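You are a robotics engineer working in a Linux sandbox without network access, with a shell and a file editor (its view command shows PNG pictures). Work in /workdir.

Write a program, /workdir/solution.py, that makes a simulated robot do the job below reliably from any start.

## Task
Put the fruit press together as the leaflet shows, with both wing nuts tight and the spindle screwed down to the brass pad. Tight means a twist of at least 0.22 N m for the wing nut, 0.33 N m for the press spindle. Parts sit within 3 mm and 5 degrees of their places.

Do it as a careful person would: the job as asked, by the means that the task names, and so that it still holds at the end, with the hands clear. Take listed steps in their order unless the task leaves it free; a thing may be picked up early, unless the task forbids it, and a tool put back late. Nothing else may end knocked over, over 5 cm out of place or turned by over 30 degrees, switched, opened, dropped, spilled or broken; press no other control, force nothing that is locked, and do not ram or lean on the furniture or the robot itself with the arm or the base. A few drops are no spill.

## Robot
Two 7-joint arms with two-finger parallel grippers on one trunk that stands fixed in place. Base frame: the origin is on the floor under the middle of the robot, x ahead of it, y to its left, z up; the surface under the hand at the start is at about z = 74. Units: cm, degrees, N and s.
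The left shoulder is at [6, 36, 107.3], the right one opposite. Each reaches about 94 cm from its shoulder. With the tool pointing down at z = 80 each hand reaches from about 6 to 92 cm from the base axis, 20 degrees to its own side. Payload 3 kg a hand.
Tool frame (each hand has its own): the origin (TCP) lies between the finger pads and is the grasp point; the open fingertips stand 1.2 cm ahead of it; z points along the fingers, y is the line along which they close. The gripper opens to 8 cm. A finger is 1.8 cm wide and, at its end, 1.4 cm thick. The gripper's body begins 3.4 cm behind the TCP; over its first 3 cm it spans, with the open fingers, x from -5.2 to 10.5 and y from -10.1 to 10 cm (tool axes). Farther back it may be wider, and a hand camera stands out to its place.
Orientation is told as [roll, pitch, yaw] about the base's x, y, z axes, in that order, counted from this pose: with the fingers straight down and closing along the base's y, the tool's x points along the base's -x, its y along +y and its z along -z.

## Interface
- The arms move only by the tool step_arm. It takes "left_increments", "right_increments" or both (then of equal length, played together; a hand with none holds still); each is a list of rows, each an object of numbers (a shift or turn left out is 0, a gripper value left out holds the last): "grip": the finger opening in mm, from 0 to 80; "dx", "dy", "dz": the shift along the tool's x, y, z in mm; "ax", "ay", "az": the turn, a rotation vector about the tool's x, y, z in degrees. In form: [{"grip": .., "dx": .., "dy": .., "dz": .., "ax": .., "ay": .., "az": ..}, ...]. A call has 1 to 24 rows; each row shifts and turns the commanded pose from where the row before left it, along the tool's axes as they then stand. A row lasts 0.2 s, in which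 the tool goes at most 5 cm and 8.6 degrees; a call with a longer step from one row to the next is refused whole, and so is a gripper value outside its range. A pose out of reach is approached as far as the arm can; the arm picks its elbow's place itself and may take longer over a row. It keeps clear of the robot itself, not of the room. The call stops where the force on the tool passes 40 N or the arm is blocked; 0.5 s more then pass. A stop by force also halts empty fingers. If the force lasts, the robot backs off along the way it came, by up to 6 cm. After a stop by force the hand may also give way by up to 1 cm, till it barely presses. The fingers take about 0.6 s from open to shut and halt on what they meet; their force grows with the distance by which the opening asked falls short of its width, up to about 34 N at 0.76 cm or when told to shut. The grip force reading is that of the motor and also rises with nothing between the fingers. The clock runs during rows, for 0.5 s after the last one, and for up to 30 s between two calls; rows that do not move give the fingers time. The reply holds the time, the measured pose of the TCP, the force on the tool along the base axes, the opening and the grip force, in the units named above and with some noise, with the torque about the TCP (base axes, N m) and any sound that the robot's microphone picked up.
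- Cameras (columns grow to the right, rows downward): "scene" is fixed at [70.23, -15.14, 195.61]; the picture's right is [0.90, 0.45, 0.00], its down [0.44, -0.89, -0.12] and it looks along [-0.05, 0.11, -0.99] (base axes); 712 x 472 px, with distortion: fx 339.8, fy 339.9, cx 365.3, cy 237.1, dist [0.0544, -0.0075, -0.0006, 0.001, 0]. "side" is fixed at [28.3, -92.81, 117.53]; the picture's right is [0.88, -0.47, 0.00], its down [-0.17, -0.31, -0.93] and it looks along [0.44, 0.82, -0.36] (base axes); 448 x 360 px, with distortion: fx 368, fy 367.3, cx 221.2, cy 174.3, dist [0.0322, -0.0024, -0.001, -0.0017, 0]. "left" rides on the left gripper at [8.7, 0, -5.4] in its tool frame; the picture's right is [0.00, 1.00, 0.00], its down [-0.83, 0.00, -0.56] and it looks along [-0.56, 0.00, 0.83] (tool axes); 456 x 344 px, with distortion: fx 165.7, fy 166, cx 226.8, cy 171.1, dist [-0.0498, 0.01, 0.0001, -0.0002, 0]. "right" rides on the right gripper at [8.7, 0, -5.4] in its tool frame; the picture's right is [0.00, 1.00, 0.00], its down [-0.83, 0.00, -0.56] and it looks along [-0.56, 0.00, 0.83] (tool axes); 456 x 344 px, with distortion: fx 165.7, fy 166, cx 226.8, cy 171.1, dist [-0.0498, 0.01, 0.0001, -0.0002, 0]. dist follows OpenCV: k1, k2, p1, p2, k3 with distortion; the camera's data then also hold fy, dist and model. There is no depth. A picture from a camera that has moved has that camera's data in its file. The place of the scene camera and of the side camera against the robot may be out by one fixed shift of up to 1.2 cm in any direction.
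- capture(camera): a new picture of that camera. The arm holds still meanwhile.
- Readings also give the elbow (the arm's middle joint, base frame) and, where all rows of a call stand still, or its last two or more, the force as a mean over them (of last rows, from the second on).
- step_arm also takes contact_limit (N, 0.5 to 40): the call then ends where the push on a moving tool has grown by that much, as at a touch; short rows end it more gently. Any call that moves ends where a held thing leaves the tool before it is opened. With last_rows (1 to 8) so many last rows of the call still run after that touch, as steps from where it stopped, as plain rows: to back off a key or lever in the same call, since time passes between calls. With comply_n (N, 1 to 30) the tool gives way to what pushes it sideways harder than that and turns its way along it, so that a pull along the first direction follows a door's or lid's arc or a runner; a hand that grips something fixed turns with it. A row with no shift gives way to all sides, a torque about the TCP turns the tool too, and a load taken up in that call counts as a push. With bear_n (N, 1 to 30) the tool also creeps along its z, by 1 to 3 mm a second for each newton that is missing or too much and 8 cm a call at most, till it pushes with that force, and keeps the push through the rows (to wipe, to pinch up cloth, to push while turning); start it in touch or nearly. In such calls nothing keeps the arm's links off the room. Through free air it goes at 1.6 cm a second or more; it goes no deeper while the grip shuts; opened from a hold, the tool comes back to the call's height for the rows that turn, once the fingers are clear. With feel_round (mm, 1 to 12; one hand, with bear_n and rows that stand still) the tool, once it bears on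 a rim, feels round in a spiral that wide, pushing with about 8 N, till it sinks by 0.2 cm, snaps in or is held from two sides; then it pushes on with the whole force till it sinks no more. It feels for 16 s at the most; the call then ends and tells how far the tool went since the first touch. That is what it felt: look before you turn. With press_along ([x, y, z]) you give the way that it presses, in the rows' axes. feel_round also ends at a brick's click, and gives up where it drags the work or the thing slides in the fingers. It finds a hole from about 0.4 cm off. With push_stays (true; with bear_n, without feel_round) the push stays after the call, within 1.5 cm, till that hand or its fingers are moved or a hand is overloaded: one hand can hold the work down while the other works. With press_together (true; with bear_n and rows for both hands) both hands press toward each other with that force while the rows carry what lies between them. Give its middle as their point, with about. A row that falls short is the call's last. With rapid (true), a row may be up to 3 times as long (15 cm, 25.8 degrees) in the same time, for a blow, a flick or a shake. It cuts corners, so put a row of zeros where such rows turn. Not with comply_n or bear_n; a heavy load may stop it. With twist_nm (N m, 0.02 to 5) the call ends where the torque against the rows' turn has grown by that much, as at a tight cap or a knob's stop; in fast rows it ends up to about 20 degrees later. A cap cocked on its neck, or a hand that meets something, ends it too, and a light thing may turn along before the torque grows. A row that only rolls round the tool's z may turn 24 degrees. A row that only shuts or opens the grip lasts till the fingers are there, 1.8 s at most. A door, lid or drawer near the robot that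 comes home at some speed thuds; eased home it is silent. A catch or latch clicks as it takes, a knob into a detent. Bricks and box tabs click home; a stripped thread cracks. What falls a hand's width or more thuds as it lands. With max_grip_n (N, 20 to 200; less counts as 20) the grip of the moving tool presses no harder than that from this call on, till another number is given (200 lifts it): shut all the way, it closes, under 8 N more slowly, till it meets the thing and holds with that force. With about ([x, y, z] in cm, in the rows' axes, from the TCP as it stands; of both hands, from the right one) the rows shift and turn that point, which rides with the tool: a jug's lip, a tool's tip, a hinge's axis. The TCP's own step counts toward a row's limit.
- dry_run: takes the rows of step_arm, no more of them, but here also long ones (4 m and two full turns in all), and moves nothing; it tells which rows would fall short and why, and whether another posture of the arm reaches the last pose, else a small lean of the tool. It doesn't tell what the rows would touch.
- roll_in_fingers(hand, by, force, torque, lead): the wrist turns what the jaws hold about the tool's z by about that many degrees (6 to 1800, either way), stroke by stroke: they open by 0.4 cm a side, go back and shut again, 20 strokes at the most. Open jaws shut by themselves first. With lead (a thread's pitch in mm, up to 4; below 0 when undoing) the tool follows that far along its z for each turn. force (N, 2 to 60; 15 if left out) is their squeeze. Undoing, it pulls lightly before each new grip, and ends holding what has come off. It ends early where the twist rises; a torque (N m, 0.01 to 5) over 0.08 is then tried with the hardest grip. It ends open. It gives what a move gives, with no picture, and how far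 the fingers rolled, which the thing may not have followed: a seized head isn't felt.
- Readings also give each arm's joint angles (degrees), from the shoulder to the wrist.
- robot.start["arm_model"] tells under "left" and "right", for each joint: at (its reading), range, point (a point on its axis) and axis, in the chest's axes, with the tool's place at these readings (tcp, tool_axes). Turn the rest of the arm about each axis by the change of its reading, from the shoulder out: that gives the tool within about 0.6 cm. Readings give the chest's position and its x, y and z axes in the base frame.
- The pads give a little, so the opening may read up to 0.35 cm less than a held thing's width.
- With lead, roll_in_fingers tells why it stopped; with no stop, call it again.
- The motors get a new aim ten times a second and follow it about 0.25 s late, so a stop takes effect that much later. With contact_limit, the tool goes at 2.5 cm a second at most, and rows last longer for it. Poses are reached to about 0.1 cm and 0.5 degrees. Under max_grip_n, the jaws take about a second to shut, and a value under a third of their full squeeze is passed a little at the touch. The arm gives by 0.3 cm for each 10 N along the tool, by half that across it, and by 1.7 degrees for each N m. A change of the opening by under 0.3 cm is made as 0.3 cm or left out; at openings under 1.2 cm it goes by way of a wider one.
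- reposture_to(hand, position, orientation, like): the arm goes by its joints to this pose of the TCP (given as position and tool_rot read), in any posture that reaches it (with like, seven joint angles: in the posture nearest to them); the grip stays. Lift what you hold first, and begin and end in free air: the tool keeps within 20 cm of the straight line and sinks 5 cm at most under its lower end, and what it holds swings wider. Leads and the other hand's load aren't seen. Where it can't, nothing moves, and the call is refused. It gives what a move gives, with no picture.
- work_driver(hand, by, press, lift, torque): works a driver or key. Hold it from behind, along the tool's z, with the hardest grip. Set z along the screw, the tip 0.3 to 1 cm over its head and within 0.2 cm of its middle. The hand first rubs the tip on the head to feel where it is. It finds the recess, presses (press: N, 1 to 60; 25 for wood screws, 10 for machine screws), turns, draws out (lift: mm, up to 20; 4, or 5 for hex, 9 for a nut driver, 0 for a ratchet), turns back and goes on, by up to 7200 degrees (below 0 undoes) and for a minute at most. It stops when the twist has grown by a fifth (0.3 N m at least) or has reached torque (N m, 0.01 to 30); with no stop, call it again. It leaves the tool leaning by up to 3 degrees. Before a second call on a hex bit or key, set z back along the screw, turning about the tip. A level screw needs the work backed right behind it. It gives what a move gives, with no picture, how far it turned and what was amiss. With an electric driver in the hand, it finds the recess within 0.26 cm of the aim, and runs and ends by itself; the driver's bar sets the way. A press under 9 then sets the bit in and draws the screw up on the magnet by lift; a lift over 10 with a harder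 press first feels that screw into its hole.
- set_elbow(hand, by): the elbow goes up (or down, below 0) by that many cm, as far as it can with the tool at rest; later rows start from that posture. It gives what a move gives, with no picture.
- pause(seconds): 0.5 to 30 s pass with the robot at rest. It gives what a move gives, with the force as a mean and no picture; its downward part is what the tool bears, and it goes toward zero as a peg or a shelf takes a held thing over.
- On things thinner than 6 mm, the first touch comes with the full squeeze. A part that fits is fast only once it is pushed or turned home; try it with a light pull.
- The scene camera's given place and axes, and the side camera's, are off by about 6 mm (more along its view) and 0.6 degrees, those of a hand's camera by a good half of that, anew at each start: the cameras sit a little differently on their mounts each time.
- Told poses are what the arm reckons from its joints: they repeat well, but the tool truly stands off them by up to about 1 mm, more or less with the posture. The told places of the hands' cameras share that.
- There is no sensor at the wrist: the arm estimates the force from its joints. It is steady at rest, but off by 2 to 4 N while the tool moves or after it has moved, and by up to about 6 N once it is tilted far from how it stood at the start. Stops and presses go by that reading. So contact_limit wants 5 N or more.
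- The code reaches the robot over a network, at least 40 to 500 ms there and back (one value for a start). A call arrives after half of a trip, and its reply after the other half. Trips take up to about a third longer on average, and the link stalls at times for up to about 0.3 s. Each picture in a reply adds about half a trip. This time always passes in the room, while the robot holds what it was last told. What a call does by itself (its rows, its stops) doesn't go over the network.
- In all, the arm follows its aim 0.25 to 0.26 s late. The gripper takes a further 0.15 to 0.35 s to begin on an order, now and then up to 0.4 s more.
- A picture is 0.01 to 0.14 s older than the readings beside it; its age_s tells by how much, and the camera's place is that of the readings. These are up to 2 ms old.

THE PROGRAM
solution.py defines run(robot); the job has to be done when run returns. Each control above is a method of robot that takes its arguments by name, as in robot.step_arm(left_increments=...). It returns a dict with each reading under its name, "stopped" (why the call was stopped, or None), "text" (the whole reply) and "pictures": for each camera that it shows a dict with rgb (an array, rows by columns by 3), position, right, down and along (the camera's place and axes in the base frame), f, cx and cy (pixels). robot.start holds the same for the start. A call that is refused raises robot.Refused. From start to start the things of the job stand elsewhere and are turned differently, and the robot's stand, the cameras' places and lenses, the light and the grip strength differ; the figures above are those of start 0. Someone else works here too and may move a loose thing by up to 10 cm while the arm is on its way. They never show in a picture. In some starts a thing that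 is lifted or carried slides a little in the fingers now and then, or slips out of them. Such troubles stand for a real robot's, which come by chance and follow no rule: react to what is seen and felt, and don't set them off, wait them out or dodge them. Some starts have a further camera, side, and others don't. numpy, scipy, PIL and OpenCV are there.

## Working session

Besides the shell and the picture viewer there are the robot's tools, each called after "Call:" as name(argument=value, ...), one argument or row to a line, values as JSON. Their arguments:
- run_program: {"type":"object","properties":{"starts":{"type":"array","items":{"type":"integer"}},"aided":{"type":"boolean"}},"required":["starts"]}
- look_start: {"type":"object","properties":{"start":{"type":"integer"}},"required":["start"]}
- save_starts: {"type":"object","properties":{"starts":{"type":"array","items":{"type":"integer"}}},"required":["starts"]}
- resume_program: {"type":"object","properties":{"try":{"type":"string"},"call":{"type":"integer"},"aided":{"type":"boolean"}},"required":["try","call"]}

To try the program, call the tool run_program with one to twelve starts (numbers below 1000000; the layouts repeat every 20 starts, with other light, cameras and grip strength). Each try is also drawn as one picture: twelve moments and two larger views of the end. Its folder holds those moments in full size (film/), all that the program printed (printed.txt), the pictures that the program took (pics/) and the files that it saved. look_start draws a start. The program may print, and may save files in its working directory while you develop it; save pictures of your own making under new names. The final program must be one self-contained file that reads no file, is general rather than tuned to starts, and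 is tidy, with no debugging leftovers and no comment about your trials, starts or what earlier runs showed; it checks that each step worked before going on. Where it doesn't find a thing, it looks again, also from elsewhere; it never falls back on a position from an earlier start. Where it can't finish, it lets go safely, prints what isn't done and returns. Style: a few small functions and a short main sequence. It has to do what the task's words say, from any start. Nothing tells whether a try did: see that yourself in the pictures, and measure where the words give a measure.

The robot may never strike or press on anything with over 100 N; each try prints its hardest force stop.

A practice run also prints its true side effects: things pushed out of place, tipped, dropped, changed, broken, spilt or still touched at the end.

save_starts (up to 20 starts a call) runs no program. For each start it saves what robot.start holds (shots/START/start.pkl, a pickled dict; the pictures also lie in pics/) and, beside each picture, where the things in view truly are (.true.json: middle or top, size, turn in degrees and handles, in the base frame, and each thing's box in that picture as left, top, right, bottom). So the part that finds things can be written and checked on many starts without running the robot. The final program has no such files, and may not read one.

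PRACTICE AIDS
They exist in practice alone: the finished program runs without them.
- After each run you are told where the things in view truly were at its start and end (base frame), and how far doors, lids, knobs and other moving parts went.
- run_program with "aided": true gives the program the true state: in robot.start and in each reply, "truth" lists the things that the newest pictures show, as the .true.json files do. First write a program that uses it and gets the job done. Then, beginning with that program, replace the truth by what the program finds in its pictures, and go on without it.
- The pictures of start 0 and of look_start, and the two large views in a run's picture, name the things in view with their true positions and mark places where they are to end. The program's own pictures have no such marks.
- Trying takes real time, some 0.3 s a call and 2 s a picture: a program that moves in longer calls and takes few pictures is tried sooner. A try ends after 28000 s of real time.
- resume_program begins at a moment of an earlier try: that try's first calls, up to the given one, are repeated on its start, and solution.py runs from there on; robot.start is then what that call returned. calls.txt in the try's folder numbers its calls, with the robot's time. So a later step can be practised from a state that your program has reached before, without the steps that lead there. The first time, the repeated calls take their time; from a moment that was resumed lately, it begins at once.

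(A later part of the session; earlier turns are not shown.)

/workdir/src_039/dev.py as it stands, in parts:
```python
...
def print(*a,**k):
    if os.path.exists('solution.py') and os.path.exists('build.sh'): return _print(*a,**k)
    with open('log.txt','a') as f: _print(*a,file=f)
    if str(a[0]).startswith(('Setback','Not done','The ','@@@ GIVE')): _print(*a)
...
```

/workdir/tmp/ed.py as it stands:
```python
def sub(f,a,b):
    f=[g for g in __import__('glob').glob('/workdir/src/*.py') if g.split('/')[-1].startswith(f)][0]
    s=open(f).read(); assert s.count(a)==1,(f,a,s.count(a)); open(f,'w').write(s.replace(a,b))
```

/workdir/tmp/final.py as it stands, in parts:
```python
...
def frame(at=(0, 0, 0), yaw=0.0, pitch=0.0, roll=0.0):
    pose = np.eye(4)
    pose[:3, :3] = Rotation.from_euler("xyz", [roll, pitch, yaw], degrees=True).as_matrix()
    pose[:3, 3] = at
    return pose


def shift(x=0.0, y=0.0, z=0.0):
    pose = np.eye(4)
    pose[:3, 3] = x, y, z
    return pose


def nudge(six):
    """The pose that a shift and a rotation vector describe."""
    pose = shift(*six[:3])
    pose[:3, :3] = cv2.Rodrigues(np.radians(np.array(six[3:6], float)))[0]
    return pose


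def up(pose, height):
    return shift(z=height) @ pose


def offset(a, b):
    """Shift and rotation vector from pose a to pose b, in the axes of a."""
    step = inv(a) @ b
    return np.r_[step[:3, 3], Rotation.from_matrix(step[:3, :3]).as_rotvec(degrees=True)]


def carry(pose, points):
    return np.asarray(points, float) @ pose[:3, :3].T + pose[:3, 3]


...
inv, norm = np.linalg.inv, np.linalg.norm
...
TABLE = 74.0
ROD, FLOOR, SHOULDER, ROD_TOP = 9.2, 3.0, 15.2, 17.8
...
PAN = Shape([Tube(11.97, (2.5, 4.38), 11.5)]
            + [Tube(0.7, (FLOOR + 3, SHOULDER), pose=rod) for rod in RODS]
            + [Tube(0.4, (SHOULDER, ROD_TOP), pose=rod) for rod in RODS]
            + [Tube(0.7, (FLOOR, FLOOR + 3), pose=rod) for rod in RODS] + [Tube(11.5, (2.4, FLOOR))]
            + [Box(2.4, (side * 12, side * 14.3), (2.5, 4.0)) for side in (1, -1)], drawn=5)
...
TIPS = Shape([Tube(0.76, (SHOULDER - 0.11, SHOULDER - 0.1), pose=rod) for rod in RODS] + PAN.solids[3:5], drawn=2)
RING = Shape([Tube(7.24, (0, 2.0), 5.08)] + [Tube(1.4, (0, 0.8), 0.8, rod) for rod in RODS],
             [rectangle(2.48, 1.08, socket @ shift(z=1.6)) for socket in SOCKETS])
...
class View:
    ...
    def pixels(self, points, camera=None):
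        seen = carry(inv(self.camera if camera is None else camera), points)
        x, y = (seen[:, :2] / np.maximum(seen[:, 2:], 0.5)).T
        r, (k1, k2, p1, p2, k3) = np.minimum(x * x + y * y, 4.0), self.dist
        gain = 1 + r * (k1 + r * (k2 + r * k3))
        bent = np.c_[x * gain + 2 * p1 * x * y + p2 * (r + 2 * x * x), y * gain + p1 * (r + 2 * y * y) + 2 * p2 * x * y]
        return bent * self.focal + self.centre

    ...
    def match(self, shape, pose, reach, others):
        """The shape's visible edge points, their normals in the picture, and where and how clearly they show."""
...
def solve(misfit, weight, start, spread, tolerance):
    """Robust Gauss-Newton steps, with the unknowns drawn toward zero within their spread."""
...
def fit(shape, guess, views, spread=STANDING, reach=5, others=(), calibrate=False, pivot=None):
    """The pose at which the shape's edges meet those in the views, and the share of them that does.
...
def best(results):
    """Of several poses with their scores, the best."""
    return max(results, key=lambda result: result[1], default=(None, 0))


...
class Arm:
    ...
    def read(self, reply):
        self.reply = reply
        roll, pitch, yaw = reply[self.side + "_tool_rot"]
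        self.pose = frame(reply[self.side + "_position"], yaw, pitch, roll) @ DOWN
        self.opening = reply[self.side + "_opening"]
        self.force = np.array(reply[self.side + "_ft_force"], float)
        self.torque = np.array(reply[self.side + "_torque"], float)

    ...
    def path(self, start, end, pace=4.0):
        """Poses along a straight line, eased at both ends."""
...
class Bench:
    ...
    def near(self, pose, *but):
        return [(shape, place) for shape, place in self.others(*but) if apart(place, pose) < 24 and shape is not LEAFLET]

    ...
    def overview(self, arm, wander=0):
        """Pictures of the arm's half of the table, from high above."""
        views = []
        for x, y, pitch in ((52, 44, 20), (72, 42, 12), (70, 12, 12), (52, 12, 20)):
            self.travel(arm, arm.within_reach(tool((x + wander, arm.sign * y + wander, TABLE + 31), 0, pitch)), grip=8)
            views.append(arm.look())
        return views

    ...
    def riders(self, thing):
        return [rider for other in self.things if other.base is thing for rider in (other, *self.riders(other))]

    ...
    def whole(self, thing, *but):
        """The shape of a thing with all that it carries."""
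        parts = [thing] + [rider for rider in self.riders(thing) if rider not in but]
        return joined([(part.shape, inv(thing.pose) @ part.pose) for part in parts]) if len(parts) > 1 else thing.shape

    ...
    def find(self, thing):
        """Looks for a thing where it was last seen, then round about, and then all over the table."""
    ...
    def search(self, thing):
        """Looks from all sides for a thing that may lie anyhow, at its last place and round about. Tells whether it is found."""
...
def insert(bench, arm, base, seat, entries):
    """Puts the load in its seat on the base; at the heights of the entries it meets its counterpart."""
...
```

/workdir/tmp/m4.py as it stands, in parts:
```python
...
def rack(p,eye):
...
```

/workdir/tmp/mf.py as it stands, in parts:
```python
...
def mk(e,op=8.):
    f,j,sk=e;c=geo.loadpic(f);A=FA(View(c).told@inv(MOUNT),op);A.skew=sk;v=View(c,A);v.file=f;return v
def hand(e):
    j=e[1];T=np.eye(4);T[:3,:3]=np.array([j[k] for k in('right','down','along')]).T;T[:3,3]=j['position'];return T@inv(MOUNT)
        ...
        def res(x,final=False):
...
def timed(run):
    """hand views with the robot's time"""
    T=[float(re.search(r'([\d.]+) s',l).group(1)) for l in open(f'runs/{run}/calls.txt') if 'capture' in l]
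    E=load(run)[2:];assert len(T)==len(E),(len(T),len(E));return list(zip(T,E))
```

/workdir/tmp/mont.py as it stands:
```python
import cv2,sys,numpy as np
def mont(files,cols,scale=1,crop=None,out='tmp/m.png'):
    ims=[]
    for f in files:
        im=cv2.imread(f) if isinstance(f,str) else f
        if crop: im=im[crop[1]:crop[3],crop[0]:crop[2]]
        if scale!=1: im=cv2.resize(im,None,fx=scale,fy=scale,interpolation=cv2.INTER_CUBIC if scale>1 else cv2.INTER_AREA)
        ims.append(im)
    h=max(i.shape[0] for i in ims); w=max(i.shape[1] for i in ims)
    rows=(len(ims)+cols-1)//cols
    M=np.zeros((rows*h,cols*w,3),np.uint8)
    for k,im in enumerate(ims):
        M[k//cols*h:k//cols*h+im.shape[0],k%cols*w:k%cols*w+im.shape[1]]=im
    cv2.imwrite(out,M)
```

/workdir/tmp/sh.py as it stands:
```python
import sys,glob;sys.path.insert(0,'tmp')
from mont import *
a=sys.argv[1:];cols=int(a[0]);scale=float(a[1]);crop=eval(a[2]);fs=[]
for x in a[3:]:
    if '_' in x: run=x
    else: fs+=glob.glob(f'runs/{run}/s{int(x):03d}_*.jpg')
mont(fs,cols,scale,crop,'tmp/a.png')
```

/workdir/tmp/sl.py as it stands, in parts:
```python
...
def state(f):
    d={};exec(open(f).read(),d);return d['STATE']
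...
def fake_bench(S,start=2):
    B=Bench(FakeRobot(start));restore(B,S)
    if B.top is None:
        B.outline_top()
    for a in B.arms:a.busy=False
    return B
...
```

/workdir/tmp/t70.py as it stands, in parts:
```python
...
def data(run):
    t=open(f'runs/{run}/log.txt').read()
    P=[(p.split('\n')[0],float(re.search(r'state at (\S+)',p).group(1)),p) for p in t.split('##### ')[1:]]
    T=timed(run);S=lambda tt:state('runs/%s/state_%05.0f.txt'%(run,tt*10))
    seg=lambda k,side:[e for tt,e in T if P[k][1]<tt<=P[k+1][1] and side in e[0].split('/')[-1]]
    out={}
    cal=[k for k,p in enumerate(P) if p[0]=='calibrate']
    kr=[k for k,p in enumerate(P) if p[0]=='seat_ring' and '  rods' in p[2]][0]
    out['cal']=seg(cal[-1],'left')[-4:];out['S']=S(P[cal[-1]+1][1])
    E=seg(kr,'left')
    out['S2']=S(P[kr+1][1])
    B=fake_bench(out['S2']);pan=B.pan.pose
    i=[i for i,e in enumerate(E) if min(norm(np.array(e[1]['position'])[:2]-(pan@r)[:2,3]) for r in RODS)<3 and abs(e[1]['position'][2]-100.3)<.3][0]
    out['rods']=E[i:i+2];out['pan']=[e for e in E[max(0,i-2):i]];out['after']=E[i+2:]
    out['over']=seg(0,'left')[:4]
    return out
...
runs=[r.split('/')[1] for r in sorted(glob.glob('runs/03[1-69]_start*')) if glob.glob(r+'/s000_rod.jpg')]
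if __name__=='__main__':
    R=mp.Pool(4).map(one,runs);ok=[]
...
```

```bash
cd /workdir && cat > tmp/t71.py <<'E'
from t70 import *
PRI=((.4,.4,.4,.5,.5,.5),(.4,.4,.4,.15,.15,.05),(.4,.4,.4,.1,.1,.1),(.4,.4,.4,.05,.05,.05),(.4,.4,.4,.03,.03,.015),(.4,.4,.4,0,0,0))
def two(run):
    try: D=data(run)
    except Exception as ex: return run,repr(ex)
    B=fake_bench(D['S']);B2=fake_bench(D['S2']);pan=B2.pan.pose;res=[]
    W=[e for e in D['after'] if abs(hand(e)[2,3]-93.7)<.6 and norm(hand(e)[:2,3]-pan[:2,3])<8]
    if not W: return run,'no watch'
    t=open(f'runs/{run}/log.txt').read()
    for skew in PRI:
        fit.__globals__['SKEW']=skew
        V=[mk(e) for e in D['cal']];A=V[0].arm;A.skew=np.eye(4)
        for v in V:v.arm=A
        g=B.ring.pose;g=up(g,TABLE-g[2,3])
        pose,sup=fit(RING,g,V,reach=8,others=B.near(g,B.ring),calibrate=True)
        R=[mk(e) for e in D['rods']]+[mk(W[0],2.2)]
        for v in R:v.arm=A
        g=up(pan,TABLE-pan[2,3])
        p2,s2=fit(TIPS,g,R[:2],reach=6)
        v=R[2];g=up(g,ROD_TOP+.45)
        ring,s3=best(fit(RING,g@frame(yaw=y),[v],(.3,.3,.3,1,1,1),5,pivot=v.hand) for y in (0,))
        p3,s4=fit(PAN,up(p2,TABLE-p2[2,3]),[v],reach=4,others=[(RING,ring)])
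        d=offset(p2,ring);w=offset(p2,p3)
        res.append(np.r_[d[[0,1,5]],w[[0,1,5]],s2,s3,s4])
    return run,np.array(res)
if __name__=='__main__':
    R=mp.Pool(4).map(two,runs);ok=[]
    for r,x in R:
        if isinstance(x,str): print(r,x)
        else:
            ok.append(x);print(r,x[0,:3],'change',x[2,:3]-x[0,:3],x[3,:3]-x[0,:3],x[5,:3]-x[0,:3],'watch',x[0,3:6],x[3,3:6])
    ok=np.array(ok);print('rms');print(np.sqrt((ok**2).mean(0)));print('mean');print(ok.mean(0))
E
time python3 tmp/t71.py
```

```text
031_start40 [-0.06  0.04 -0.43] change [-0.01  0.02 -0.15] [-0.03  0.03 -0.24] [-0.05  0.04 -0.28] watch [0.04 0.08 0.5 ] [ 0.07  0.1  -0.07]
031_start51 [-0.06  0.01 -0.31] change [0.01 0.01 0.05] [0.02 0.01 0.09] [0.04 0.01 0.12] watch [-0.03  0.01 -0.4 ] [-0.05  0.01 -0.12]
032_start12 [-0.03 -0.06 -0.08] change [ 0.    0.   -0.01] [ 0.   -0.   -0.02] [ 0.   -0.   -0.03] watch [-0.01 -0.03 -0.57] [ 0.01 -0.02 -0.6 ]
032_start13 [-0.01  0.01 -0.18] change [-0.01  0.02  0.07] [-0.01  0.03  0.11] [-0.01  0.06  0.15] watch [-0.08 -0.02  0.68] [-0.09 -0.05  0.46]
032_start14 [-0.04  0.1  -0.24] change [-0.01 -0.01 -0.08] [-0.01 -0.02 -0.13] [-0.02 -0.02 -0.17] watch [-0.02  0.04 -0.6 ] [-0.05  0.03 -0.87]
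032_start15 [-0.04  0.09 -0.15] change [-0.02 -0.01 -0.08] [-0.05 -0.02 -0.17] [-0.09 -0.02 -0.26] watch [ 0.    0.08 -0.37] [ 0.01  0.   -0.38]
033_start15 no watch
033_start17 no watch
033_start19 [-0.06  0.02 -0.27] change [-0.01 -0.01 -0.1 ] [-0.02 -0.01 -0.19] [-0.02 -0.   -0.27] watch [ 0.06  0.05 -1.06] [-0.   -0.01 -1.18]
034_start114 [-0.03 -0.07 -0.13] change [-0.    0.01  0.02] [-0.02  0.02  0.03] [-0.04  0.02 -0.01] watch [-0.02  0.02 -1.03] [ 0.   -0.02 -0.76]
034_start115 [0.02 0.06 0.06] change [-0.01 -0.02 -0.1 ] [-0.03 -0.03 -0.2 ] [-0.05 -0.05 -0.29] watch [ 0.05  0.08 -0.52] [ 0.02  0.04 -0.69]
034_start117 [-0.04  0.01  0.19] change [0.02 0.01 0.07] [0.03 0.03 0.14] [0.04 0.05 0.2 ] watch [ 0.   -0.01 -1.02] [ 0.03 -0.02 -0.98]
035_start10 [-0.01 -0.07  0.2 ] change [ 0.    0.   -0.03] [ 0.    0.01 -0.06] [-0.01  0.   -0.07] watch [-0.01 -0.09 -0.17] [ 0.03 -0.07 -0.3 ]
035_start16 no watch
035_start3 [-0.03 -0.    0.05] change [ 0.    0.01 -0.08] [ 0.01  0.   -0.16] [ 0.01 -0.01 -0.23] watch [ 0.01 -0.06  1.54] [-0.01 -0.02  1.09]
035_start6 [ 0.03  0.11 -0.23] change [-0.    0.01 -0.07] [-0.01  0.02 -0.13] [-0.02  0.03 -0.17] watch [-0.07 -0.14 -0.14] [-0.01 -0.15 -0.4 ]
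036_start118 [-0.02  0.    0.26] change [-0.02  0.   -0.09] [-0.03  0.01 -0.16] [-0.04  0.03 -0.23] watch [ 0.07  0.01 -0.13] [ 0.01  0.01 -0.12]
036_start119 [-0.07  0.03 -0.17] change [-0.01 -0.01 -0.04] [-0.01 -0.01 -0.08] [-0.02 -0.01 -0.11] watch [-0.06  0.03 -1.04] [-0.07  0.02 -1.12]
036_start121 [0.01 0.08 0.15] change [ 0.01 -0.01  0.12] [ 0.02 -0.02  0.18] [ 0.01 -0.02  0.23] watch [-0.01  0.05  0.03] [ 0.02  0.04 -0.1 ]
036_start122 [-0.05 -0.15  0.31] change [ 0.02  0.02 -0.16] [ 0.03  0.04 -0.26] [ 0.04  0.04 -0.32] watch [-0.05 -0.07 -0.68] [-0.02 -0.03 -0.97]
039_start200 [-0.09 -0.04  0.03] change [-0.    0.03 -0.24] [-0.    0.05 -0.36] [ 0.    0.05 -0.43] watch [0.01 0.02 0.49] [-0.02  0.09  0.51]
039_start203 [-0.02 -0.02 -0.26] change [-0.    0.   -0.05] [-0.   -0.   -0.08] [-0.   -0.01 -0.11] watch [-0.04  0.04  0.38] [-0.04  0.06  0.21]
039_start204 [-0.04 -0.05 -0.09] change [ 0.02  0.03 -0.21] [ 0.03  0.04 -0.36] [ 0.03  0.04 -0.47] watch [-0.08 -0.08 -0.66] [-0.03  0.   -0.93]
039_start205 [-0.02  0.07  0.  ] change [-0.01 -0.01 -0.05] [-0.02 -0.01 -0.07] [-0.03 -0.   -0.08] watch [ 0.03  0.05 -0.52] [-0.01  0.03 -0.54]
039_start207 no watch
039_start208 [ 0.02  0.02 -0.17] change [-0.01 -0.01 -0.08] [-0.   -0.02 -0.13] [ 0.   -0.04 -0.17] watch [ 0.05  0.04 -0.2 ] [-0.01  0.05  0.19]
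039_start209 [0.02 0.08 0.02] change [-0.   -0.01  0.02] [-0.   -0.02  0.03] [-0.   -0.03  0.03] watch [-0.01 -0.03  0.45] [ 0.   -0.02  0.73]
039_start211 [ 0.   -0.02 -0.14] change [-0.02 -0.02 -0.22] [-0.05 -0.04 -0.44] [-0.06 -0.05 -0.56] watch [0.15 0.06 0.23] [0.04 0.03 0.33]
rms
[[0.04 0.06 0.2  0.05 0.06 0.66 0.82 0.93 0.81]
 [0.04 0.06 0.26 0.04 0.05 0.66 0.83 0.93 0.81]
 [0.04 0.06 0.25 0.04 0.05 0.67 0.83 0.93 0.81]
 [0.05 0.06 0.31 0.04 0.05 0.67 0.84 0.93 0.8 ]
 [0.05 0.06 0.34 0.04 0.11 1.13 0.84 0.93 0.78]
 [0.06 0.06 0.36 0.04 0.11 1.19 0.84 0.93 0.78]]
mean
[[-0.03  0.01 -0.07 -0.    0.01 -0.2   0.81  0.93  0.81]
 [-0.03  0.02 -0.12 -0.    0.01 -0.26  0.83  0.93  0.8 ]
 [-0.03  0.01 -0.13 -0.    0.01 -0.25  0.83  0.93  0.8 ]
 [-0.03  0.01 -0.18 -0.01  0.   -0.27  0.84  0.93  0.79]
 [-0.04  0.02 -0.19 -0.01 -0.02 -0.13  0.84  0.93  0.78]
 [-0.04  0.01 -0.21 -0.01 -0.02 -0.13  0.84  0.93  0.77]]
real	1m9.799s
user	2m12.302s
sys	0m1.324s
```

```bash
cd /workdir && cat > tmp/t72.py <<'E'
from t70 import *
def bundle(groups,A,prior=.5):
    """groups: (shape,pose,views,others); common skew"""
    poses=[g[1] for g in groups];x=np.zeros(6+4*len(groups));x[:6]=offset(np.eye(4),A.skew)
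    sp=np.r_[.4,.4,.4,prior,prior,prior,np.tile([1.5,1.5,.04,10],len(groups))]
    P=lambda x,k:poses[k]@nudge(np.r_[x[6+4*k:9+4*k],0,0,x[9+4*k]])
    for r in (4,3,2,1.5,1.5):
        M=[[v.match(g[0],P(x,k),r,g[3]) for v in g[2]] for k,g in enumerate(groups)]
        w=np.concatenate([m[3]*min(1,60/max(1,len(m[3])))*g[4] for Mk,g in zip(M,groups) for m in Mk])
        def mis(x):
            sk=nudge(x[:6])
            return np.concatenate([((v.pixels(carry(P(x,k),m[0]),v.told@sk)-m[2])*m[1]).sum(1) for k,g in enumerate(groups) for v,m in zip(g[2],M[k])])
        x=solve(mis,w,x,sp,max(.4,r/5));A.skew=nudge(x[:6])
    return x[:6]
def three(run):
    try: D=data(run)
    except Exception as ex: return run,repr(ex)
    B=fake_bench(D['S']);B2=fake_bench(D['S2']);pan=B2.pan.pose;pan=up(pan,TABLE-pan[2,3])
    V=[mk(e) for e in D['cal']];A=V[0].arm;s0=offset(np.eye(4),A.skew)
    O=[mk(e) for e in D['over']];R=[mk(e) for e in D['rods']];Q=[mk(e) for e in D['pan']]
    for v in V+O+R+Q:v.arm=A
    g=B.ring.pose;g=up(g,TABLE-g[2,3])
    G=[(RING,g,V+O,B.near(g,B.ring),1),(PAN,pan,O+R+Q,[],1),(B.whole(B.rack),B.rack.pose,O,[],1)]
    x=bundle(G,A)
    y=bundle([G[0]],A)
    return run,np.array([s0,x,y])
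if __name__=='__main__':
    R=mp.Pool(4).map(three,runs);ok=[]
    for r,x in R:
        if isinstance(x,str): print(r,x)
        else:
            ok.append(x);print(r,x[0,3:],x[1,3:],x[2,3:],(x[1]-x[0])[:3])
    ok=np.array(ok);print('std');print(ok.std(0));print('mean');print(ok.mean(0));print((ok[:,0]-ok[:,1]).std(0),(ok[:,2]-ok[:,1]).std(0))
    for k in range(3,6): print(np.polyfit(ok[:,0,k],ok[:,1,k],1),np.corrcoef(ok[:,0,k],ok[:,1,k])[0,1])
E
time python3 tmp/t72.py
```

```text
031_start40 [-0.52  0.21 -0.33] [-0.47  0.2  -0.4 ] [-0.45  0.19 -0.42] [ 0.    0.04 -0.03]
031_start51 [-0.1   0.12  0.19] [-0.1   0.2   0.05] [-0.11  0.2   0.06] [-0.02 -0.04  0.06]
032_start12 [-0.1  0.1  0. ] [-0.12  0.09 -0.  ] [-0.13  0.1   0.01] [ 0.   -0.03  0.04]
032_start13 [-0.21  0.28  0.35] [-0.22  0.2   0.38] [-0.17  0.23  0.34] [ 0.03 -0.03  0.03]
032_start14 [-0.2   0.21 -0.11] [-0.21  0.27 -0.13] [-0.19  0.28 -0.1 ] [-0.02 -0.04  0.04]
032_start15 [0.34 0.57 0.05] [0.2  0.63 0.16] [0.4  0.46 0.18] [-0.02 -0.05  0.03]
033_start15 [0.26 0.52 0.17] [0.21 0.66 0.12] [0.38 0.47 0.15] [-0.04 -0.03  0.03]
033_start17 [-0.44  0.28 -0.34] [-0.33  0.15 -0.21] [-0.32  0.17 -0.21] [ 0.03  0.03 -0.01]
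033_start19 [-0.4   0.53  0.03] [-0.43  0.42  0.27] [-0.41  0.46  0.24] [ 0.03  0.01 -0.01]
034_start114 [0.34 0.35 0.22] [0.15 0.44 0.08] [0.16 0.45 0.12] [-0.03 -0.11  0.07]
034_start115 [ 0.02  0.24 -0.24] [ 0.    0.18 -0.09] [ 0.05  0.12 -0.03] [ 0.01 -0.03  0.04]
034_start117 [0.09 0.07 0.37] [-0.1   0.02  0.35] [-0.11  0.03  0.32] [ 0.01 -0.1   0.06]
035_start10 [-0.32  0.06 -0.08] [-0.33 -0.04  0.01] [-0.32 -0.   -0.03] [ 0.03 -0.01  0.01]
035_start16 [ 0.06 -0.2   0.07] [ 0.06 -0.11 -0.09] [ 0.04 -0.1  -0.09] [-0.02 -0.04  0.04]
035_start3 [ 0.15  0.46 -0.07] [0.11 0.16 0.13] [0.12 0.17 0.11] [ 0.08 -0.06  0.07]
035_start6 [-0.48  0.03 -0.32] [-0.64 -0.13  0.12] [-0.62 -0.12  0.08] [ 0.04 -0.11  0.09]
036_start118 [-0.13  0.25 -0.08] [-0.12  0.12  0.09] [-0.16  0.13  0.08] [ 0.03  0.   -0.01]
036_start119 [ 0.    0.1  -0.08] [-0.05  0.1  -0.13] [ 0.03  0.15 -0.11] [ 0.   -0.06  0.08]
036_start121 [-0.13 -0.21  0.19] [-0.15 -0.16  0.03] [-0.12 -0.14  0.07] [-0.01 -0.02  0.02]
036_start122 [-0.03  0.28 -0.22] [-0.09  0.12  0.03] [-0.05  0.11  0.04] [ 0.05 -0.03  0.05]
039_start200 [ 0.12  0.43 -0.43] [-0.01  0.24 -0.25] [-0.    0.24 -0.25] [ 0.05 -0.08  0.06]
039_start203 [-0.07  0.29  0.03] [-0.11  0.33 -0.09] [-0.09  0.39 -0.09] [-0.01 -0.07  0.09]
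039_start204 [-0.17  0.6  -0.21] [-0.21  0.36  0.16] [-0.17  0.37  0.16] [ 0.06 -0.04  0.05]
039_start205 [-0.09  0.24 -0.06] [-0.09  0.16  0.04] [-0.1   0.17  0.01] [ 0.02 -0.04  0.05]
039_start207 [-0.16 -0.52  0.84] [-0.22 -0.13 -0.05] [-0.26 -0.18 -0.06] [-0.11 -0.08  0.1 ]
039_start208 [-0.43  0.1  -0.17] [-0.46 -0.   -0.01] [-0.47  0.03 -0.03] [ 0.03 -0.03  0.03]
039_start209 [ 0.13 -0.3   0.11] [ 0.08 -0.12 -0.09] [ 0.12 -0.14 -0.13] [-0.05 -0.05  0.06]
039_start211 [-0.32  0.57 -0.62] [-0.31  0.26  0.34] [-0.35  0.3   0.31] [ 0.08 -0.   -0.01]
std
[[0.21 0.23 0.39 0.23 0.27 0.28]
 [0.19 0.22 0.39 0.21 0.21 0.18]
 [0.2  0.22 0.4  0.23 0.19 0.17]]
mean
[[ 0.03 -0.01 -0.08 -0.1   0.2  -0.03]
 [ 0.04 -0.05 -0.04 -0.14  0.16  0.03]
 [ 0.04 -0.04 -0.05 -0.12  0.16  0.03]]
[0.04 0.04 0.03 0.07 0.15 0.29] [0.02 0.02 0.02 0.05 0.06 0.03]
[ 0.85 -0.06] 0.9631540574389927
[0.66 0.03] 0.8355716187663279
[0.15 0.03] 0.2471736489591214
real	0m34.929s
user	1m8.653s
sys	0m0.408s
```

```bash
cd /workdir && cat > tmp/t73.py <<'E'
from t72 import *
def four(run):
    t=open(f'runs/{run}/log.txt').read()
    P=[(p.split('\n')[0],float(re.search(r'state at (\S+)',p).group(1)),p) for p in t.split('##### ')[1:]]
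    try: T=timed(run)
    except Exception as ex: return run,repr(ex)
    S=lambda tt:state('runs/%s/state_%05.0f.txt'%(run,tt*10))
    seg=lambda k,side:[e for tt,e in T if P[k][1]<tt<=P[k+1][1] and side in e[0].split('/')[-1]]
    cal=[k for k,p in enumerate(P) if p[0]=='calibrate' and 'Setback' not in p[2]];res=[]
    for k,side in zip(cal,('right','left')):
        B=fake_bench(S(P[k+1][1]));th=B.bar if side=='right' else B.ring
        V=[mk(e) for e in seg(k,side)[-4:]];O=[mk(e) for e in seg(0,side)[:4]];A=V[0].arm;s0=offset(np.eye(4),A.skew)
        for v in V+O:v.arm=A
        g=up(th.pose,TABLE-th.pose[2,3])
        oth=[B.pan,B.hoop,B.ram] if side=='right' else [B.pan,B.rack]
        x=bundle([(th.shape,g,V+O,B.near(g,th),1)]+[(B.whole(o),up(o.pose,TABLE-o.pose[2,3]),O,B.near(o.pose,o,*B.riders(o)),1) for o in oth],A)
        row=[np.r_[s0,0],np.r_[x,0]]
        for pri in (.5,.2):
            fit.__globals__['SKEW']=(.4,.4,.4,pri,pri,pri);A.skew=np.eye(4)
            pose,sup=fit(th.shape,shift(.3,-.2)@g,O+V,reach=8,others=B.near(g,th),calibrate=True)
            row.append(np.r_[offset(np.eye(4),A.skew),sup])
        res.append(row)
    return run,np.array(res)
if __name__=='__main__':
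    R=mp.Pool(4).map(four,runs);ok=[]
    for r,x in R:
        if isinstance(x,str): print(r,x)
        else:
            ok.append(x);print(r,*[np.r_[x[a,0,5],x[a,1,5],x[a,2,5],x[a,3,5],x[a,2,6]] for a in (0,1)])
    ok=np.array(ok)
    for a in (0,1):
        print('std',ok[:,a,1].std(0),'mean',ok[:,a,1].mean(0))
        for k in (0,2,3): print(np.sqrt(((ok[:,a,k]-ok[:,a,1])**2).mean(0)))
E
time python3 tmp/t73.py
```

```text
031_start40 [0.01 0.2  0.19 0.18 0.97] [-0.33 -0.42 -0.43 -0.43  0.91]
031_start51 [0.32 0.23 0.23 0.23 0.92] [0.19 0.06 0.06 0.06 0.95]
032_start12 [0.09 0.03 0.02 0.02 0.98] [0.   0.01 0.02 0.02 0.93]
032_start13 [ 0.15 -0.13 -0.11 -0.11  0.92] [0.35 0.35 0.36 0.35 0.89]
032_start14 [-0.27 -0.1  -0.09 -0.09  0.94] [-0.11 -0.11 -0.09 -0.09  0.94]
032_start15 [0.23 0.2  0.23 0.23 0.92] [0.05 0.17 0.19 0.18 0.91]
033_start15 [0.12 0.22 0.27 0.26 0.91] [0.17 0.11 0.15 0.15 0.92]
033_start17 [ 0.31 -0.03 -0.03 -0.03  0.9 ] [-0.34 -0.2  -0.21 -0.21  0.9 ]
033_start19 [-0.19 -0.09 -0.06 -0.06  0.96] [0.03 0.3  0.26 0.25 0.92]
034_start114 [ 0.02 -0.05 -0.01 -0.01  0.96] [0.22 0.11 0.12 0.12 0.91]
034_start115 [-0.27 -0.12 -0.08 -0.08  0.93] [-0.24 -0.04 -0.03 -0.03  0.93]
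034_start117 [0.08 0.15 0.15 0.15 0.92] [0.37 0.31 0.33 0.32 0.9 ]
035_start10 [0.03 0.03 0.05 0.05 0.93] [-0.08 -0.01 -0.02 -0.02  0.91]
035_start16 [ 0.05 -0.08 -0.08 -0.08  0.94] [ 0.07 -0.1  -0.09 -0.09  0.93]
035_start3 [ 0.03 -0.06 -0.04 -0.04  0.94] [-0.07  0.11  0.13  0.12  0.91]
035_start6 [-0.15  0.08  0.09  0.09  0.98] [-0.32  0.09  0.08  0.08  0.9 ]
036_start118 [0.13 0.16 0.18 0.18 0.89] [-0.08  0.1   0.09  0.09  0.92]
036_start119 [0.12 0.16 0.17 0.17 0.89] [-0.08 -0.1  -0.1  -0.1   0.92]
036_start121 [ 0.09 -0.09 -0.08 -0.07  0.91] [0.19 0.06 0.06 0.06 0.91]
036_start122 [-0.36 -0.24 -0.25 -0.24  0.97] [-0.22  0.04  0.04  0.04  0.92]
039_start200 [ 0.05 -0.04 -0.02 -0.02  0.96] [-0.43 -0.26 -0.23 -0.23  0.92]
039_start203 [ 0.11 -0.21 -0.18 -0.18  0.96] [ 0.03 -0.07 -0.09 -0.09  0.89]
039_start204 [-0.32 -0.31 -0.29 -0.29  0.92] [-0.21  0.18  0.17  0.17  0.92]
039_start205 [-0.33 -0.31 -0.31 -0.3   0.96] [-0.06  0.03  0.01  0.01  0.88]
039_start207 [-0.22 -0.23 -0.2  -0.2   0.94] [ 0.84 -0.05 -0.06 -0.06  0.91]
039_start208 [-0.17 -0.19 -0.18 -0.17  0.89] [-0.17 -0.01 -0.03 -0.03  0.88]
039_start209 [-0.06  0.06  0.06  0.05  0.91] [ 0.11 -0.09 -0.12 -0.12  0.91]
039_start211 [ 0.1  -0.22 -0.2  -0.2   0.92] [-0.62  0.36  0.33  0.33  0.93]
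std [0.2  0.23 0.48 0.26 0.19 0.16 0.  ] mean [ 0.03  0.03 -0.14 -0.05  0.12 -0.04  0.  ]
[0.03 0.04 0.04 0.1  0.09 0.16 0.  ]
[0.01 0.03 0.03 0.05 0.04 0.02 0.93]
[0.01 0.03 0.03 0.04 0.04 0.02 0.93]
std [0.2  0.23 0.4  0.23 0.2  0.18 0.  ] mean [ 0.04 -0.03 -0.05 -0.12  0.16  0.03  0.  ]
[0.04 0.05 0.04 0.08 0.15 0.3  0.  ]
[0.01 0.04 0.04 0.03 0.02 0.02 0.91]
[0.01 0.04 0.04 0.03 0.02 0.02 0.91]
real	1m28.798s
user	2m54.286s
sys	0m0.623s
```

```bash
cd /workdir && python3 - <<'E'
import sys;sys.path.insert(0,'tmp')
from ed import sub
sub('d_','''        """Finds how the camera sits on its mount, from views all round a thing."""
        self.find(thing)
        at = carry(thing.pose, (0, 0, 2))
        views = self.views(arm, at, (19, 0, 30), (15, 70, 0), (14, 0, -15), (15, -100, 0))
''','''        """Finds how the camera sits on its mount, from views of a thing: far ones fix its turn, near ones its shift."""
        views = self.overview(arm)
        self.find(thing)
        views += self.views(arm, carry(thing.pose, (0, 0, 2)), (19, 0, 30), (15, 70, 0), (14, 0, -15), (15, -100, 0))
''')
sub('e_','min(entry / 2, 0.8)','np.clip(0.8, entry / 8, entry / 2)')
E
sed -n 135,240p runs/039_start203/log.txt | cut -c1-175
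```

```text
  sight ring [ 0.07 -0.01 -0.16  0.    0.   -0.22] 0.91
  sight stave [-0.05  0.1  -0.    0.    0.    0.05] 0.89
  shut t=325.5 [68.97 -1.22 87.03  0.   -7.2  99.  ] F [-0.7  0.   0.9] T [-0.06  0.   -0.15] open 0.94 26.6  
  held [-0.   -0.03  0.    0.04 -0.   -0.03] 0.8
  sight ring [ 0.01  0.02  0.03  0.    0.   -0.02] 0.95
    [s015]
  held [ 0. -0.  0. -0. -0.  0.] 0.0
  sight ring [ 0.02 -0.   -0.05  0.    0.   -0.04] 0.95
    [s016]
  miss [-0.05 -0.13  0.09 -0.05 -0.1   0.24]
  STOP t=339.3 [78.65 -4.81 88.01  0.   -7.3  38.6 ] F [-0.1  1.3  0.2] T [-0.47 -0.12 -0.04] open 0.9 27.2 stopped in row 5 (right hand): the force on the tool changed 
  lowered, 1.00 left t=339.3 [78.65 -4.81 88.01  0.   -7.3  38.6 ] F [-0.1  1.3  0.2] T [-0.47 -0.12 -0.04] open 0.9 27.2 stopped in row 5 (right hand): the force on the tool 
  held [ 0. -0.  0. -0. -0. -0.] 0.0
  slid? [-0. -0.  0. -0. -0. -0.] 0.0 False
  sight ring [-0.04  0.04  0.    0.    0.   -0.22] 0.95
    [s017]
  miss [ 0.04 -0.   -0.04 -0.05  0.2   0.46]
  STOP t=345.1 [78.61 -4.83 87.98  0.1  -7.5  38.6 ] F [-0.5  0.7  1.7] T [-0.07  0.19 -0.1 ] open 0.9 26.9 stopped in row 4 (right hand): the force on the tool changed 
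  lowered, 0.97 left t=345.1 [78.61 -4.83 87.98  0.1  -7.5  38.6 ] F [-0.5  0.7  1.7] T [-0.07  0.19 -0.1 ] open 0.9 26.9 stopped in row 4 (right hand): the force on the tool 
  held [ 0.  0.  0. -0.  0. -0.] 0.0
  slid? [-0.  0.  0. -0.  0. -0.] 0.0 False
  sight ring [-0.01  0.    0.01  0.    0.    0.01] 0.96
    [s018]
  miss [-0.07 -0.05 -0.07 -0.05  0.2  -0.05]
  STOP t=350.9 [78.71 -4.76 87.99  0.   -7.   38.6 ] F [0.  0.3 0.2] T [-0.15  0.11  0.07] open 0.9 27.8 stopped in row 4 (right hand): the force on the tool changed 
  lowered, 0.97 left t=350.9 [78.71 -4.76 87.99  0.   -7.   38.6 ] F [0.  0.3 0.2] T [-0.15  0.11  0.07] open 0.9 27.8 stopped in row 4 (right hand): the force on the tool cha
  held [0. 0. 0. 0. 0. 0.] 0.0
  slid? [0. 0. 0. 0. 0. 0.] 0.0 False
  sight ring [ 0.   -0.    0.    0.    0.   -0.03] 0.96
    [s019]
  miss [-0.03 -0.03 -0.09 -0.05  0.1  -0.02]
  STOP t=356.9 [78.52 -4.91 87.97  0.   -7.1  38.6 ] F [-0.2  1.1 -0.3] T [-0.21 -0.05 -0.15] open 0.9 26.8 stopped in row 5 (right hand): the force on the tool changed 
  lowered, 0.94 left t=356.9 [78.52 -4.91 87.97  0.   -7.1  38.6 ] F [-0.2  1.1 -0.3] T [-0.21 -0.05 -0.15] open 0.9 26.8 stopped in row 5 (right hand): the force on the tool 
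  held [ 0.  0.  0. -0.  0. -0.] 0.0
  slid? [ 0.  0.  0. -0.  0. -0.] 0.0 False
  sight ring [ 0.03 -0.01  0.    0.    0.    0.05] 0.95
    [s020]
  miss [-0.2  -0.03 -0.07 -0.05  0.2  -0.07]
  held [ 0. -0.  0.  0. -0.  0.] 0.0
  slid? [ 0.  0.  0.  0. -0.  0.] 0.0 False
  sight ring [ 0.01 -0.03 -0.01  0.    0.    0.18] 0.96
    [s021]
  miss [-0.09  0.03  0.04  0.45 -0.2   0.21]
  STOP t=364.8 [78.59 -4.69 87.95  0.4  -7.4  39.1 ] F [-0.1  1.4 -0.8] T [-0.27  0.03 -0.09] open 0.9 27.1 stopped in row 4 (right hand): the force on the tool changed 
  lowered, 0.93 left t=364.8 [78.59 -4.69 87.95  0.4  -7.4  39.1 ] F [-0.1  1.4 -0.8] T [-0.27  0.03 -0.09] open 0.9 27.1 stopped in row 4 (right hand): the force on the tool 
  held [-0.01  0.   -0.    0.03 -0.   -0.01] 0.85
  slid? [ 0.2  -0.    0.94 -0.04 -5.58  0.  ] 1.0 False
  sight ring [ 0.02  0.05  0.01  0.    0.   -0.28] 0.95
    [s022]
  miss [-0.03 -0.01 -0.05 -0.17 -0.    0.01]
  STOP t=371.0 [78.67 -4.89 87.98 -0.2  -7.2  38.6 ] F [-0.5  2.1  0.1] T [-0.37 -0.01 -0.08] open 0.9 26.4 stopped in row 4 (right hand): the force on the tool changed 
  lowered, 0.95 left t=371.0 [78.67 -4.89 87.98 -0.2  -7.2  38.6 ] F [-0.5  2.1  0.1] T [-0.37 -0.01 -0.08] open 0.9 26.4 stopped in row 4 (right hand): the force on the tool 
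  held [-0.  0.  0. -0.  0. -0.] 0.0
  slid? [-0.  0.  0. -0.  0. -0.] 0.0 False
  sight ring [-0.02 -0.02  0.    0.    0.    0.02] 0.95
    [s023]
  miss [-0.07 -0.   -0.03  0.13  0.2   0.03]
  STOP t=376.9 [78.77 -4.59 87.97 -0.1  -7.4  38.6 ] F [ 0.3  2.1 -0.6] T [-0.46 -0.05 -0.13] open 0.9 26.7 stopped in row 4 (right hand): the force on the tool changed 
  lowered, 0.94 left t=376.9 [78.77 -4.59 87.97 -0.1  -7.4  38.6 ] F [ 0.3  2.1 -0.6] T [-0.46 -0.05 -0.13] open 0.9 26.7 stopped in row 4 (right hand): the force on the tool 
  held [ 0.  0.  0.  0. -0. -0.] 0.0
  slid? [-0.  0.  0.  0. -0. -0.] 0.0 False
  sight ring [-0.01  0.   -0.02  0.    0.   -0.05] 0.96
    [s024]
  miss [ 0.08 -0.05  0.04  0.22 -0.    0.1 ]
  STOP t=382.7 [78.35 -5.07 87.95 -0.2  -7.5  38.1 ] F [1.2 2.6 0.1] T [-0.13 -0.1  -0.14] open 0.9 27.2 stopped in row 4 (right hand): the force on the tool changed 
  lowered, 0.94 left t=382.7 [78.35 -5.07 87.95 -0.2  -7.5  38.1 ] F [1.2 2.6 0.1] T [-0.13 -0.1  -0.14] open 0.9 27.2 stopped in row 4 (right hand): the force on the tool cha
  held [ 0.   -0.01  0.   -0.   -0.   -0.  ] 0.72
  slid? [ 0.14 -0.01  1.19 -0.06 -0.95 -0.  ] 0.85 False
  sight ring [ 0.08 -0.03  0.01  0.    0.    0.24] 0.97
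    [s025]
  miss [-0.22  0.03  0.02  0.13  0.29 -0.15]
  held [ 0.  0.  0. -0.  0. -0.] 0.0
  slid? [-0.  0.  0. -0.  0. -0.] 0.0 False
  sight ring [ 0.03 -0.01 -0.    0.    0.    0.3 ] 0.96
    [s026]
  miss [-0.2   0.06 -0.    0.23  0.39  0.07]
  held [ 0. -0. -0. -0.  0. -0.] 0.0
  slid? [ 0. -0. -0. -0.  0. -0.] 0.0 False
  sight ring [-0.    0.    0.    0.    0.    0.01] 0.96
    [s027]
  miss [-0.19  0.06  0.01  0.23  0.39  0.06]
  held [-0.01 -0.04  0.    0.09 -0.01 -0.05] 0.5
  slid? [-0.06 -0.08  0.2   0.45 14.47 -0.18] 1.0 True
  sight ring [ 0.    0.03  0.    0.    0.   -0.  ] 0.96
    [s028]
  miss [-2.43 -0.14  0.11 -0.32 14.87  0.2 ]
  STOP t=395.7 [ 78.54  -4.7   88.08   0.7  -21.8   39.5 ] F [-1.   0.8 -0.4] T [-0.33  0.11 -0.03] open 0.92 27.0 stopped in row 4 (right hand): the force on the tool changed
  lowered, 0.90 left t=395.7 [ 78.54  -4.7   88.08   0.7  -21.8   39.5 ] F [-1.   0.8 -0.4] T [-0.33  0.11 -0.03] open 0.92 27.0 stopped in row 4 (right hand): the force on th
  held [ 0.  0.  0.  0. -0.  0.] 0.0
  slid? [ 0.  0.  0. -0. -0.  0.] 0.0 False
  sight ring [-0.03  0.06 -0.    0.    0.   -0.25] 0.92
    [s029]
  miss [ 0.13  0.   -0.02  0.1  -0.13  0.49]
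  STOP t=401.6 [ 78.43  -4.79  88.06   0.5  -21.3   38.1 ] F [-1.2  1.5 -0.3] T [-0.43 -0.18 -0.15] open 0.92 26.7 stopped in row 4 (right hand): the force on the tool changed
  lowered, 0.88 left t=401.6 [ 78.43  -4.79  88.06   0.5  -21.3   38.1 ] F [-1.2  1.5 -0.3] T [-0.43 -0.18 -0.15] open 0.92 26.7 stopped in row 4 (right hand): the force on th
Setback with the staves: the stave does not go in.
    [s030]
  held [-0.01  0.06  0.    0.16 -0.01 -0.1 ] 0.84
  slid? [ 0.41  0.07  0.79  0.44 -1.21 -0.1 ] 0.99 True
  STOP t=421.5 [ 62.02 -14.    84.67   1.2  -20.7   59.1 ] F [-1.6  1.3  1.3] T [-0.39 -0.07 -0.39] open 0.92 27.2 stopped in row 6 (right hand): the force on the tool changed
  set down, -0.05 left t=421.5 [ 62.02 -14.    84.67   1.2  -20.7   59.1 ] F [-1.6  1.3  1.3] T [-0.39 -0.07 -0.39] open 0.92 27.2 stopped in row 6 (right hand): the force on 
##### retrieve
=== state at 425.1
  elbow 55.2 15.4 -28.6 [55.1, 15.4, -28.6]
  elbow 55.1 15.4 -28.6 [55.1, 15.4, -28.6]
    cand [  62.08  -13.86   78.84  179.65   -0.22 -116.71] 0.96 0.71 0.14
```

```bash
cd /workdir && sed -n 112,136p runs/039_start203/log.txt | cut -c1-175; python3 tmp/sh.py 2 0.7 None 039_start203 15 16 22 30
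```

```text
  STOP t=268.9 [ 80.61  -2.34  87.11  -0.2  -25.9   69.1 ] F [-1.8  0.9 -0.1] T [-0.3  -0.11 -0.25] open 0.94 26.8 stopped in row 6 (right hand): the force on the tool changed
  lowered, 0.07 left t=268.9 [ 80.61  -2.34  87.11  -0.2  -25.9   69.1 ] F [-1.8  0.9 -0.1] T [-0.3  -0.11 -0.25] open 0.94 26.8 stopped in row 6 (right hand): the force on th
  stands [-0.02 -0.01  0.    0.12 -0.49 -0.33] 1.0
    [s011]
##### seat_stave
=== state at 273.6
choose stave 0.03 [ 65.38  22.41  84.25   0.     0.   -86.11] [ 69.04  -1.08  86.93   0.     0.   -80.88]
  sight rack [ 0.   -0.01 -0.04  0.    0.   -0.28] 0.79
  sight stave [-0.05 -0.03  0.01  0.    0.   -0.38] 1.0
  shut t=290.2 [ 65.31  22.36  84.2    0.     0.1  -86.8 ] F [ 0.4 -0.1  1.3] T [ 0.14 -0.21 -0.13] open 0.94 26.9  
  held [ 0.06 -0.04  0.   -0.01  0.03 -0.03] 0.92
  sight ring [-0.14  0.05  0.17  0.    0.    0.15] 0.96
    [s012]
  held [ 0.01  0.01 -0.   -0.07 -0.    0.01] 0.96
  sight ring [ 0.03 -0.01  0.    0.    0.   -0.03] 0.95
    [s013]
  miss [-0.   -0.   -0.04 -0.38 -0.23 -0.19]
  STOP t=303.9 [ 69.06  -1.32  87.27  -0.1    0.   -81.  ] F [ 0.6 -0.6  0.8] T [-0.04 -0.04  0.08] open 0.92 27.5 stopped in row 6 (left hand): the force on the tool changed 
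  lowered, 0.18 left t=303.9 [ 69.06  -1.32  87.27  -0.1    0.   -81.  ] F [ 0.6 -0.6  0.8] T [-0.04 -0.04  0.08] open 0.92 27.5 stopped in row 6 (left hand): the force on the
  stands [-0.04  0.11 -0.06 -0.02  0.62 -0.46] 0.99
    [s014]
  elbow 3.8 -50.4 -22.1 [-13.0, -47.4, -6.2]
choose stave 0.55 [69.   -1.2  87.15  0.   -7.   99.25] [78.72 -4.88 87.15  0.   -7.   39.25]
  sight ring [ 0.07 -0.01 -0.16  0.    0.   -0.22] 0.91
  sight stave [-0.05  0.1  -0.    0.    0.    0.05] 0.89
```

View /workdir/tmp/a.png

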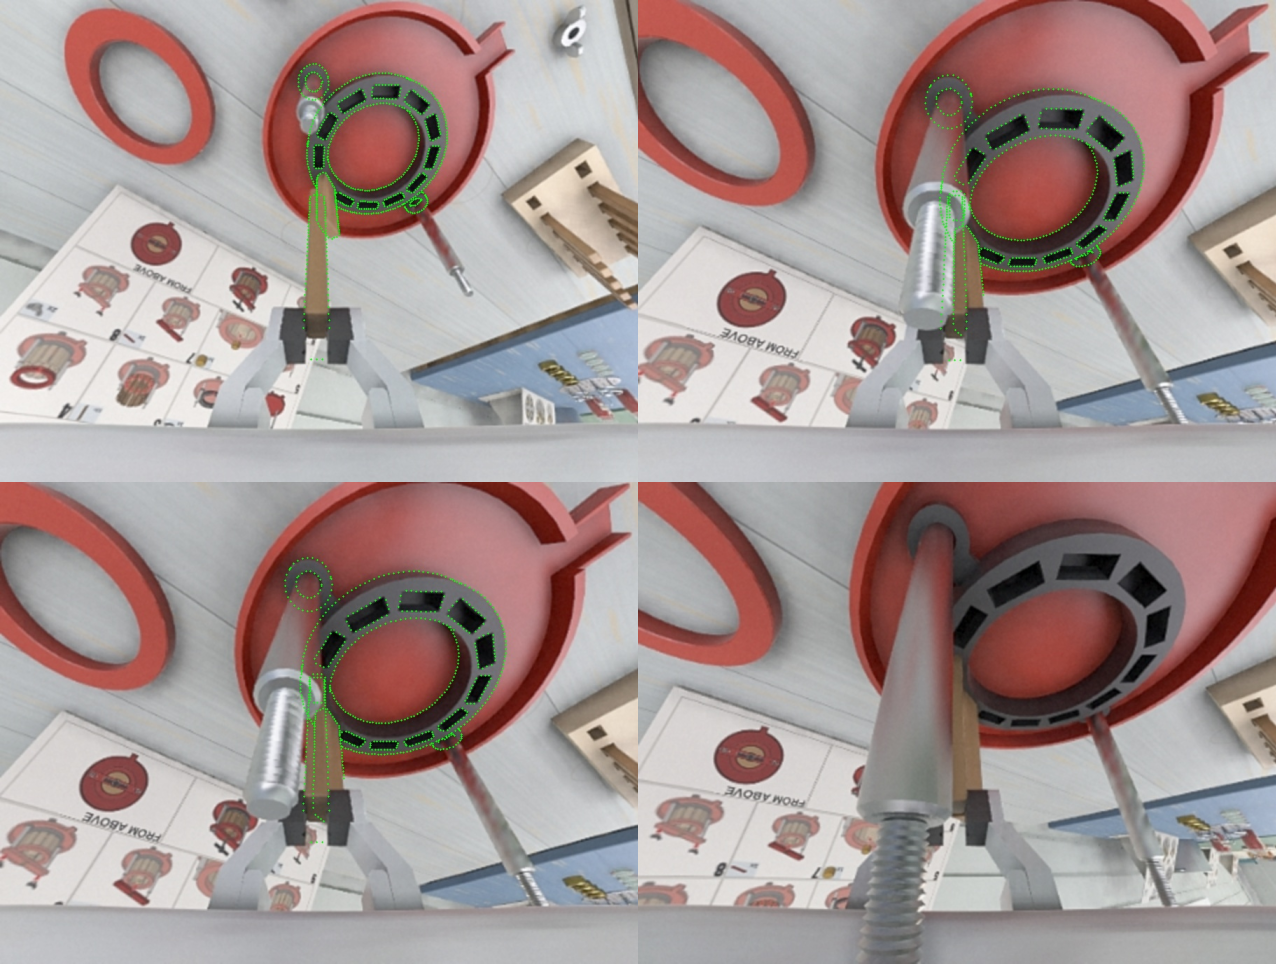

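```bash
cd /workdir && python3 - <<'E'
import glob,re,collections
D=collections.defaultdict(list)
for f in sorted(glob.glob('runs/0[23]*_start*/log.txt')):
    t=open(f).read()
    for p in t.split('##### ')[1:]:
        name=p.split('\n')[0]
        for x in re.findall(r'lowered, (\S+) left',p): D[name].append((float(x),f.split('/')[1]))
for k,v in D.items():
    print(k,len(v),'low',sum(abs(x)<.3 for x,_ in v))
    print('   ',[(x,r[1:3]+r[9:]) for x,r in sorted(v) if abs(x)>=.3 and not (k in('seat_ring','seat_ram') and (12.55<x<12.9 or 2.3<x<2.7))][:90])
E
```

```text
seat_ring 78 low 29
    [(0.7, '39205'), (0.95, '39211'), (5.82, '39207'), (11.43, '39211'), (11.45, '356'), (11.45, '39207'), (11.45, '39207'), (11.49, '39207'), (11.61, '39207'), (11.72, '39211'), (11.73, '39211'), (11.84, '39207'), (12.03, '39207'), (12.22, '39211'), (12.47, '39207'), (12.5, '39207'), (12.52, '39207')]
seat_stave 341 low 300
    [(0.3, '39203'), (0.33, '3214'), (0.33, '36118'), (0.34, '36118'), (0.36, '3212'), (0.6, '3213'), (0.88, '39203'), (0.9, '39203'), (0.93, '39203'), (0.94, '39203'), (0.94, '39203'), (0.94, '39203'), (0.95, '39203'), (0.97, '39203'), (0.97, '39203'), (1.0, '39203'), (1.27, '3147'), (1.28, '3147'), (1.3, '3147'), (1.3, '3147'), (1.31, '3147'), (1.31, '3151'), (1.32, '3151'), (1.35, '3147'), (1.35, '3151'), (1.36, '3151'), (1.36, '3151'), (1.37, '3151'), (1.42, '3151'), (1.44, '3147'), (1.44, '3151'), (1.46, '3149'), (1.48, '3147'), (1.48, '3149'), (1.49, '3149'), (1.49, '3149'), (1.5, '3151'), (1.57, '3149'), (1.62, '3214'), (1.64, '3214'), (1.94, '3214')]
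seat_hoop 24 low 23
    [(-0.31, '3140')]
seat_ram 66 low 31
    [(2.3, '39205'), (4.96, '3215'), (10.58, '3215'), (10.61, '3215')]
seat_pad 37 low 29
    [(0.62, '3149'), (1.04, '3149'), (1.07, '3149'), (1.07, '3149'), (1.12, '3149'), (1.13, '3149'), (1.15, '3149'), (1.16, '3149')]
seat_bar 29 low 28
    [(2.06, '3317')]
stand_spindle 2 low 2
    []
fasten_spindle 28 low 16
    [(2.59, '39203'), (2.75, '34117'), (2.78, '36121'), (2.79, '34117'), (2.8, '353'), (2.86, '36118'), (2.87, '36118'), (2.87, '36118'), (2.88, '36118'), (2.89, '36118'), (2.91, '36118'), (3.0, '36118')]
```

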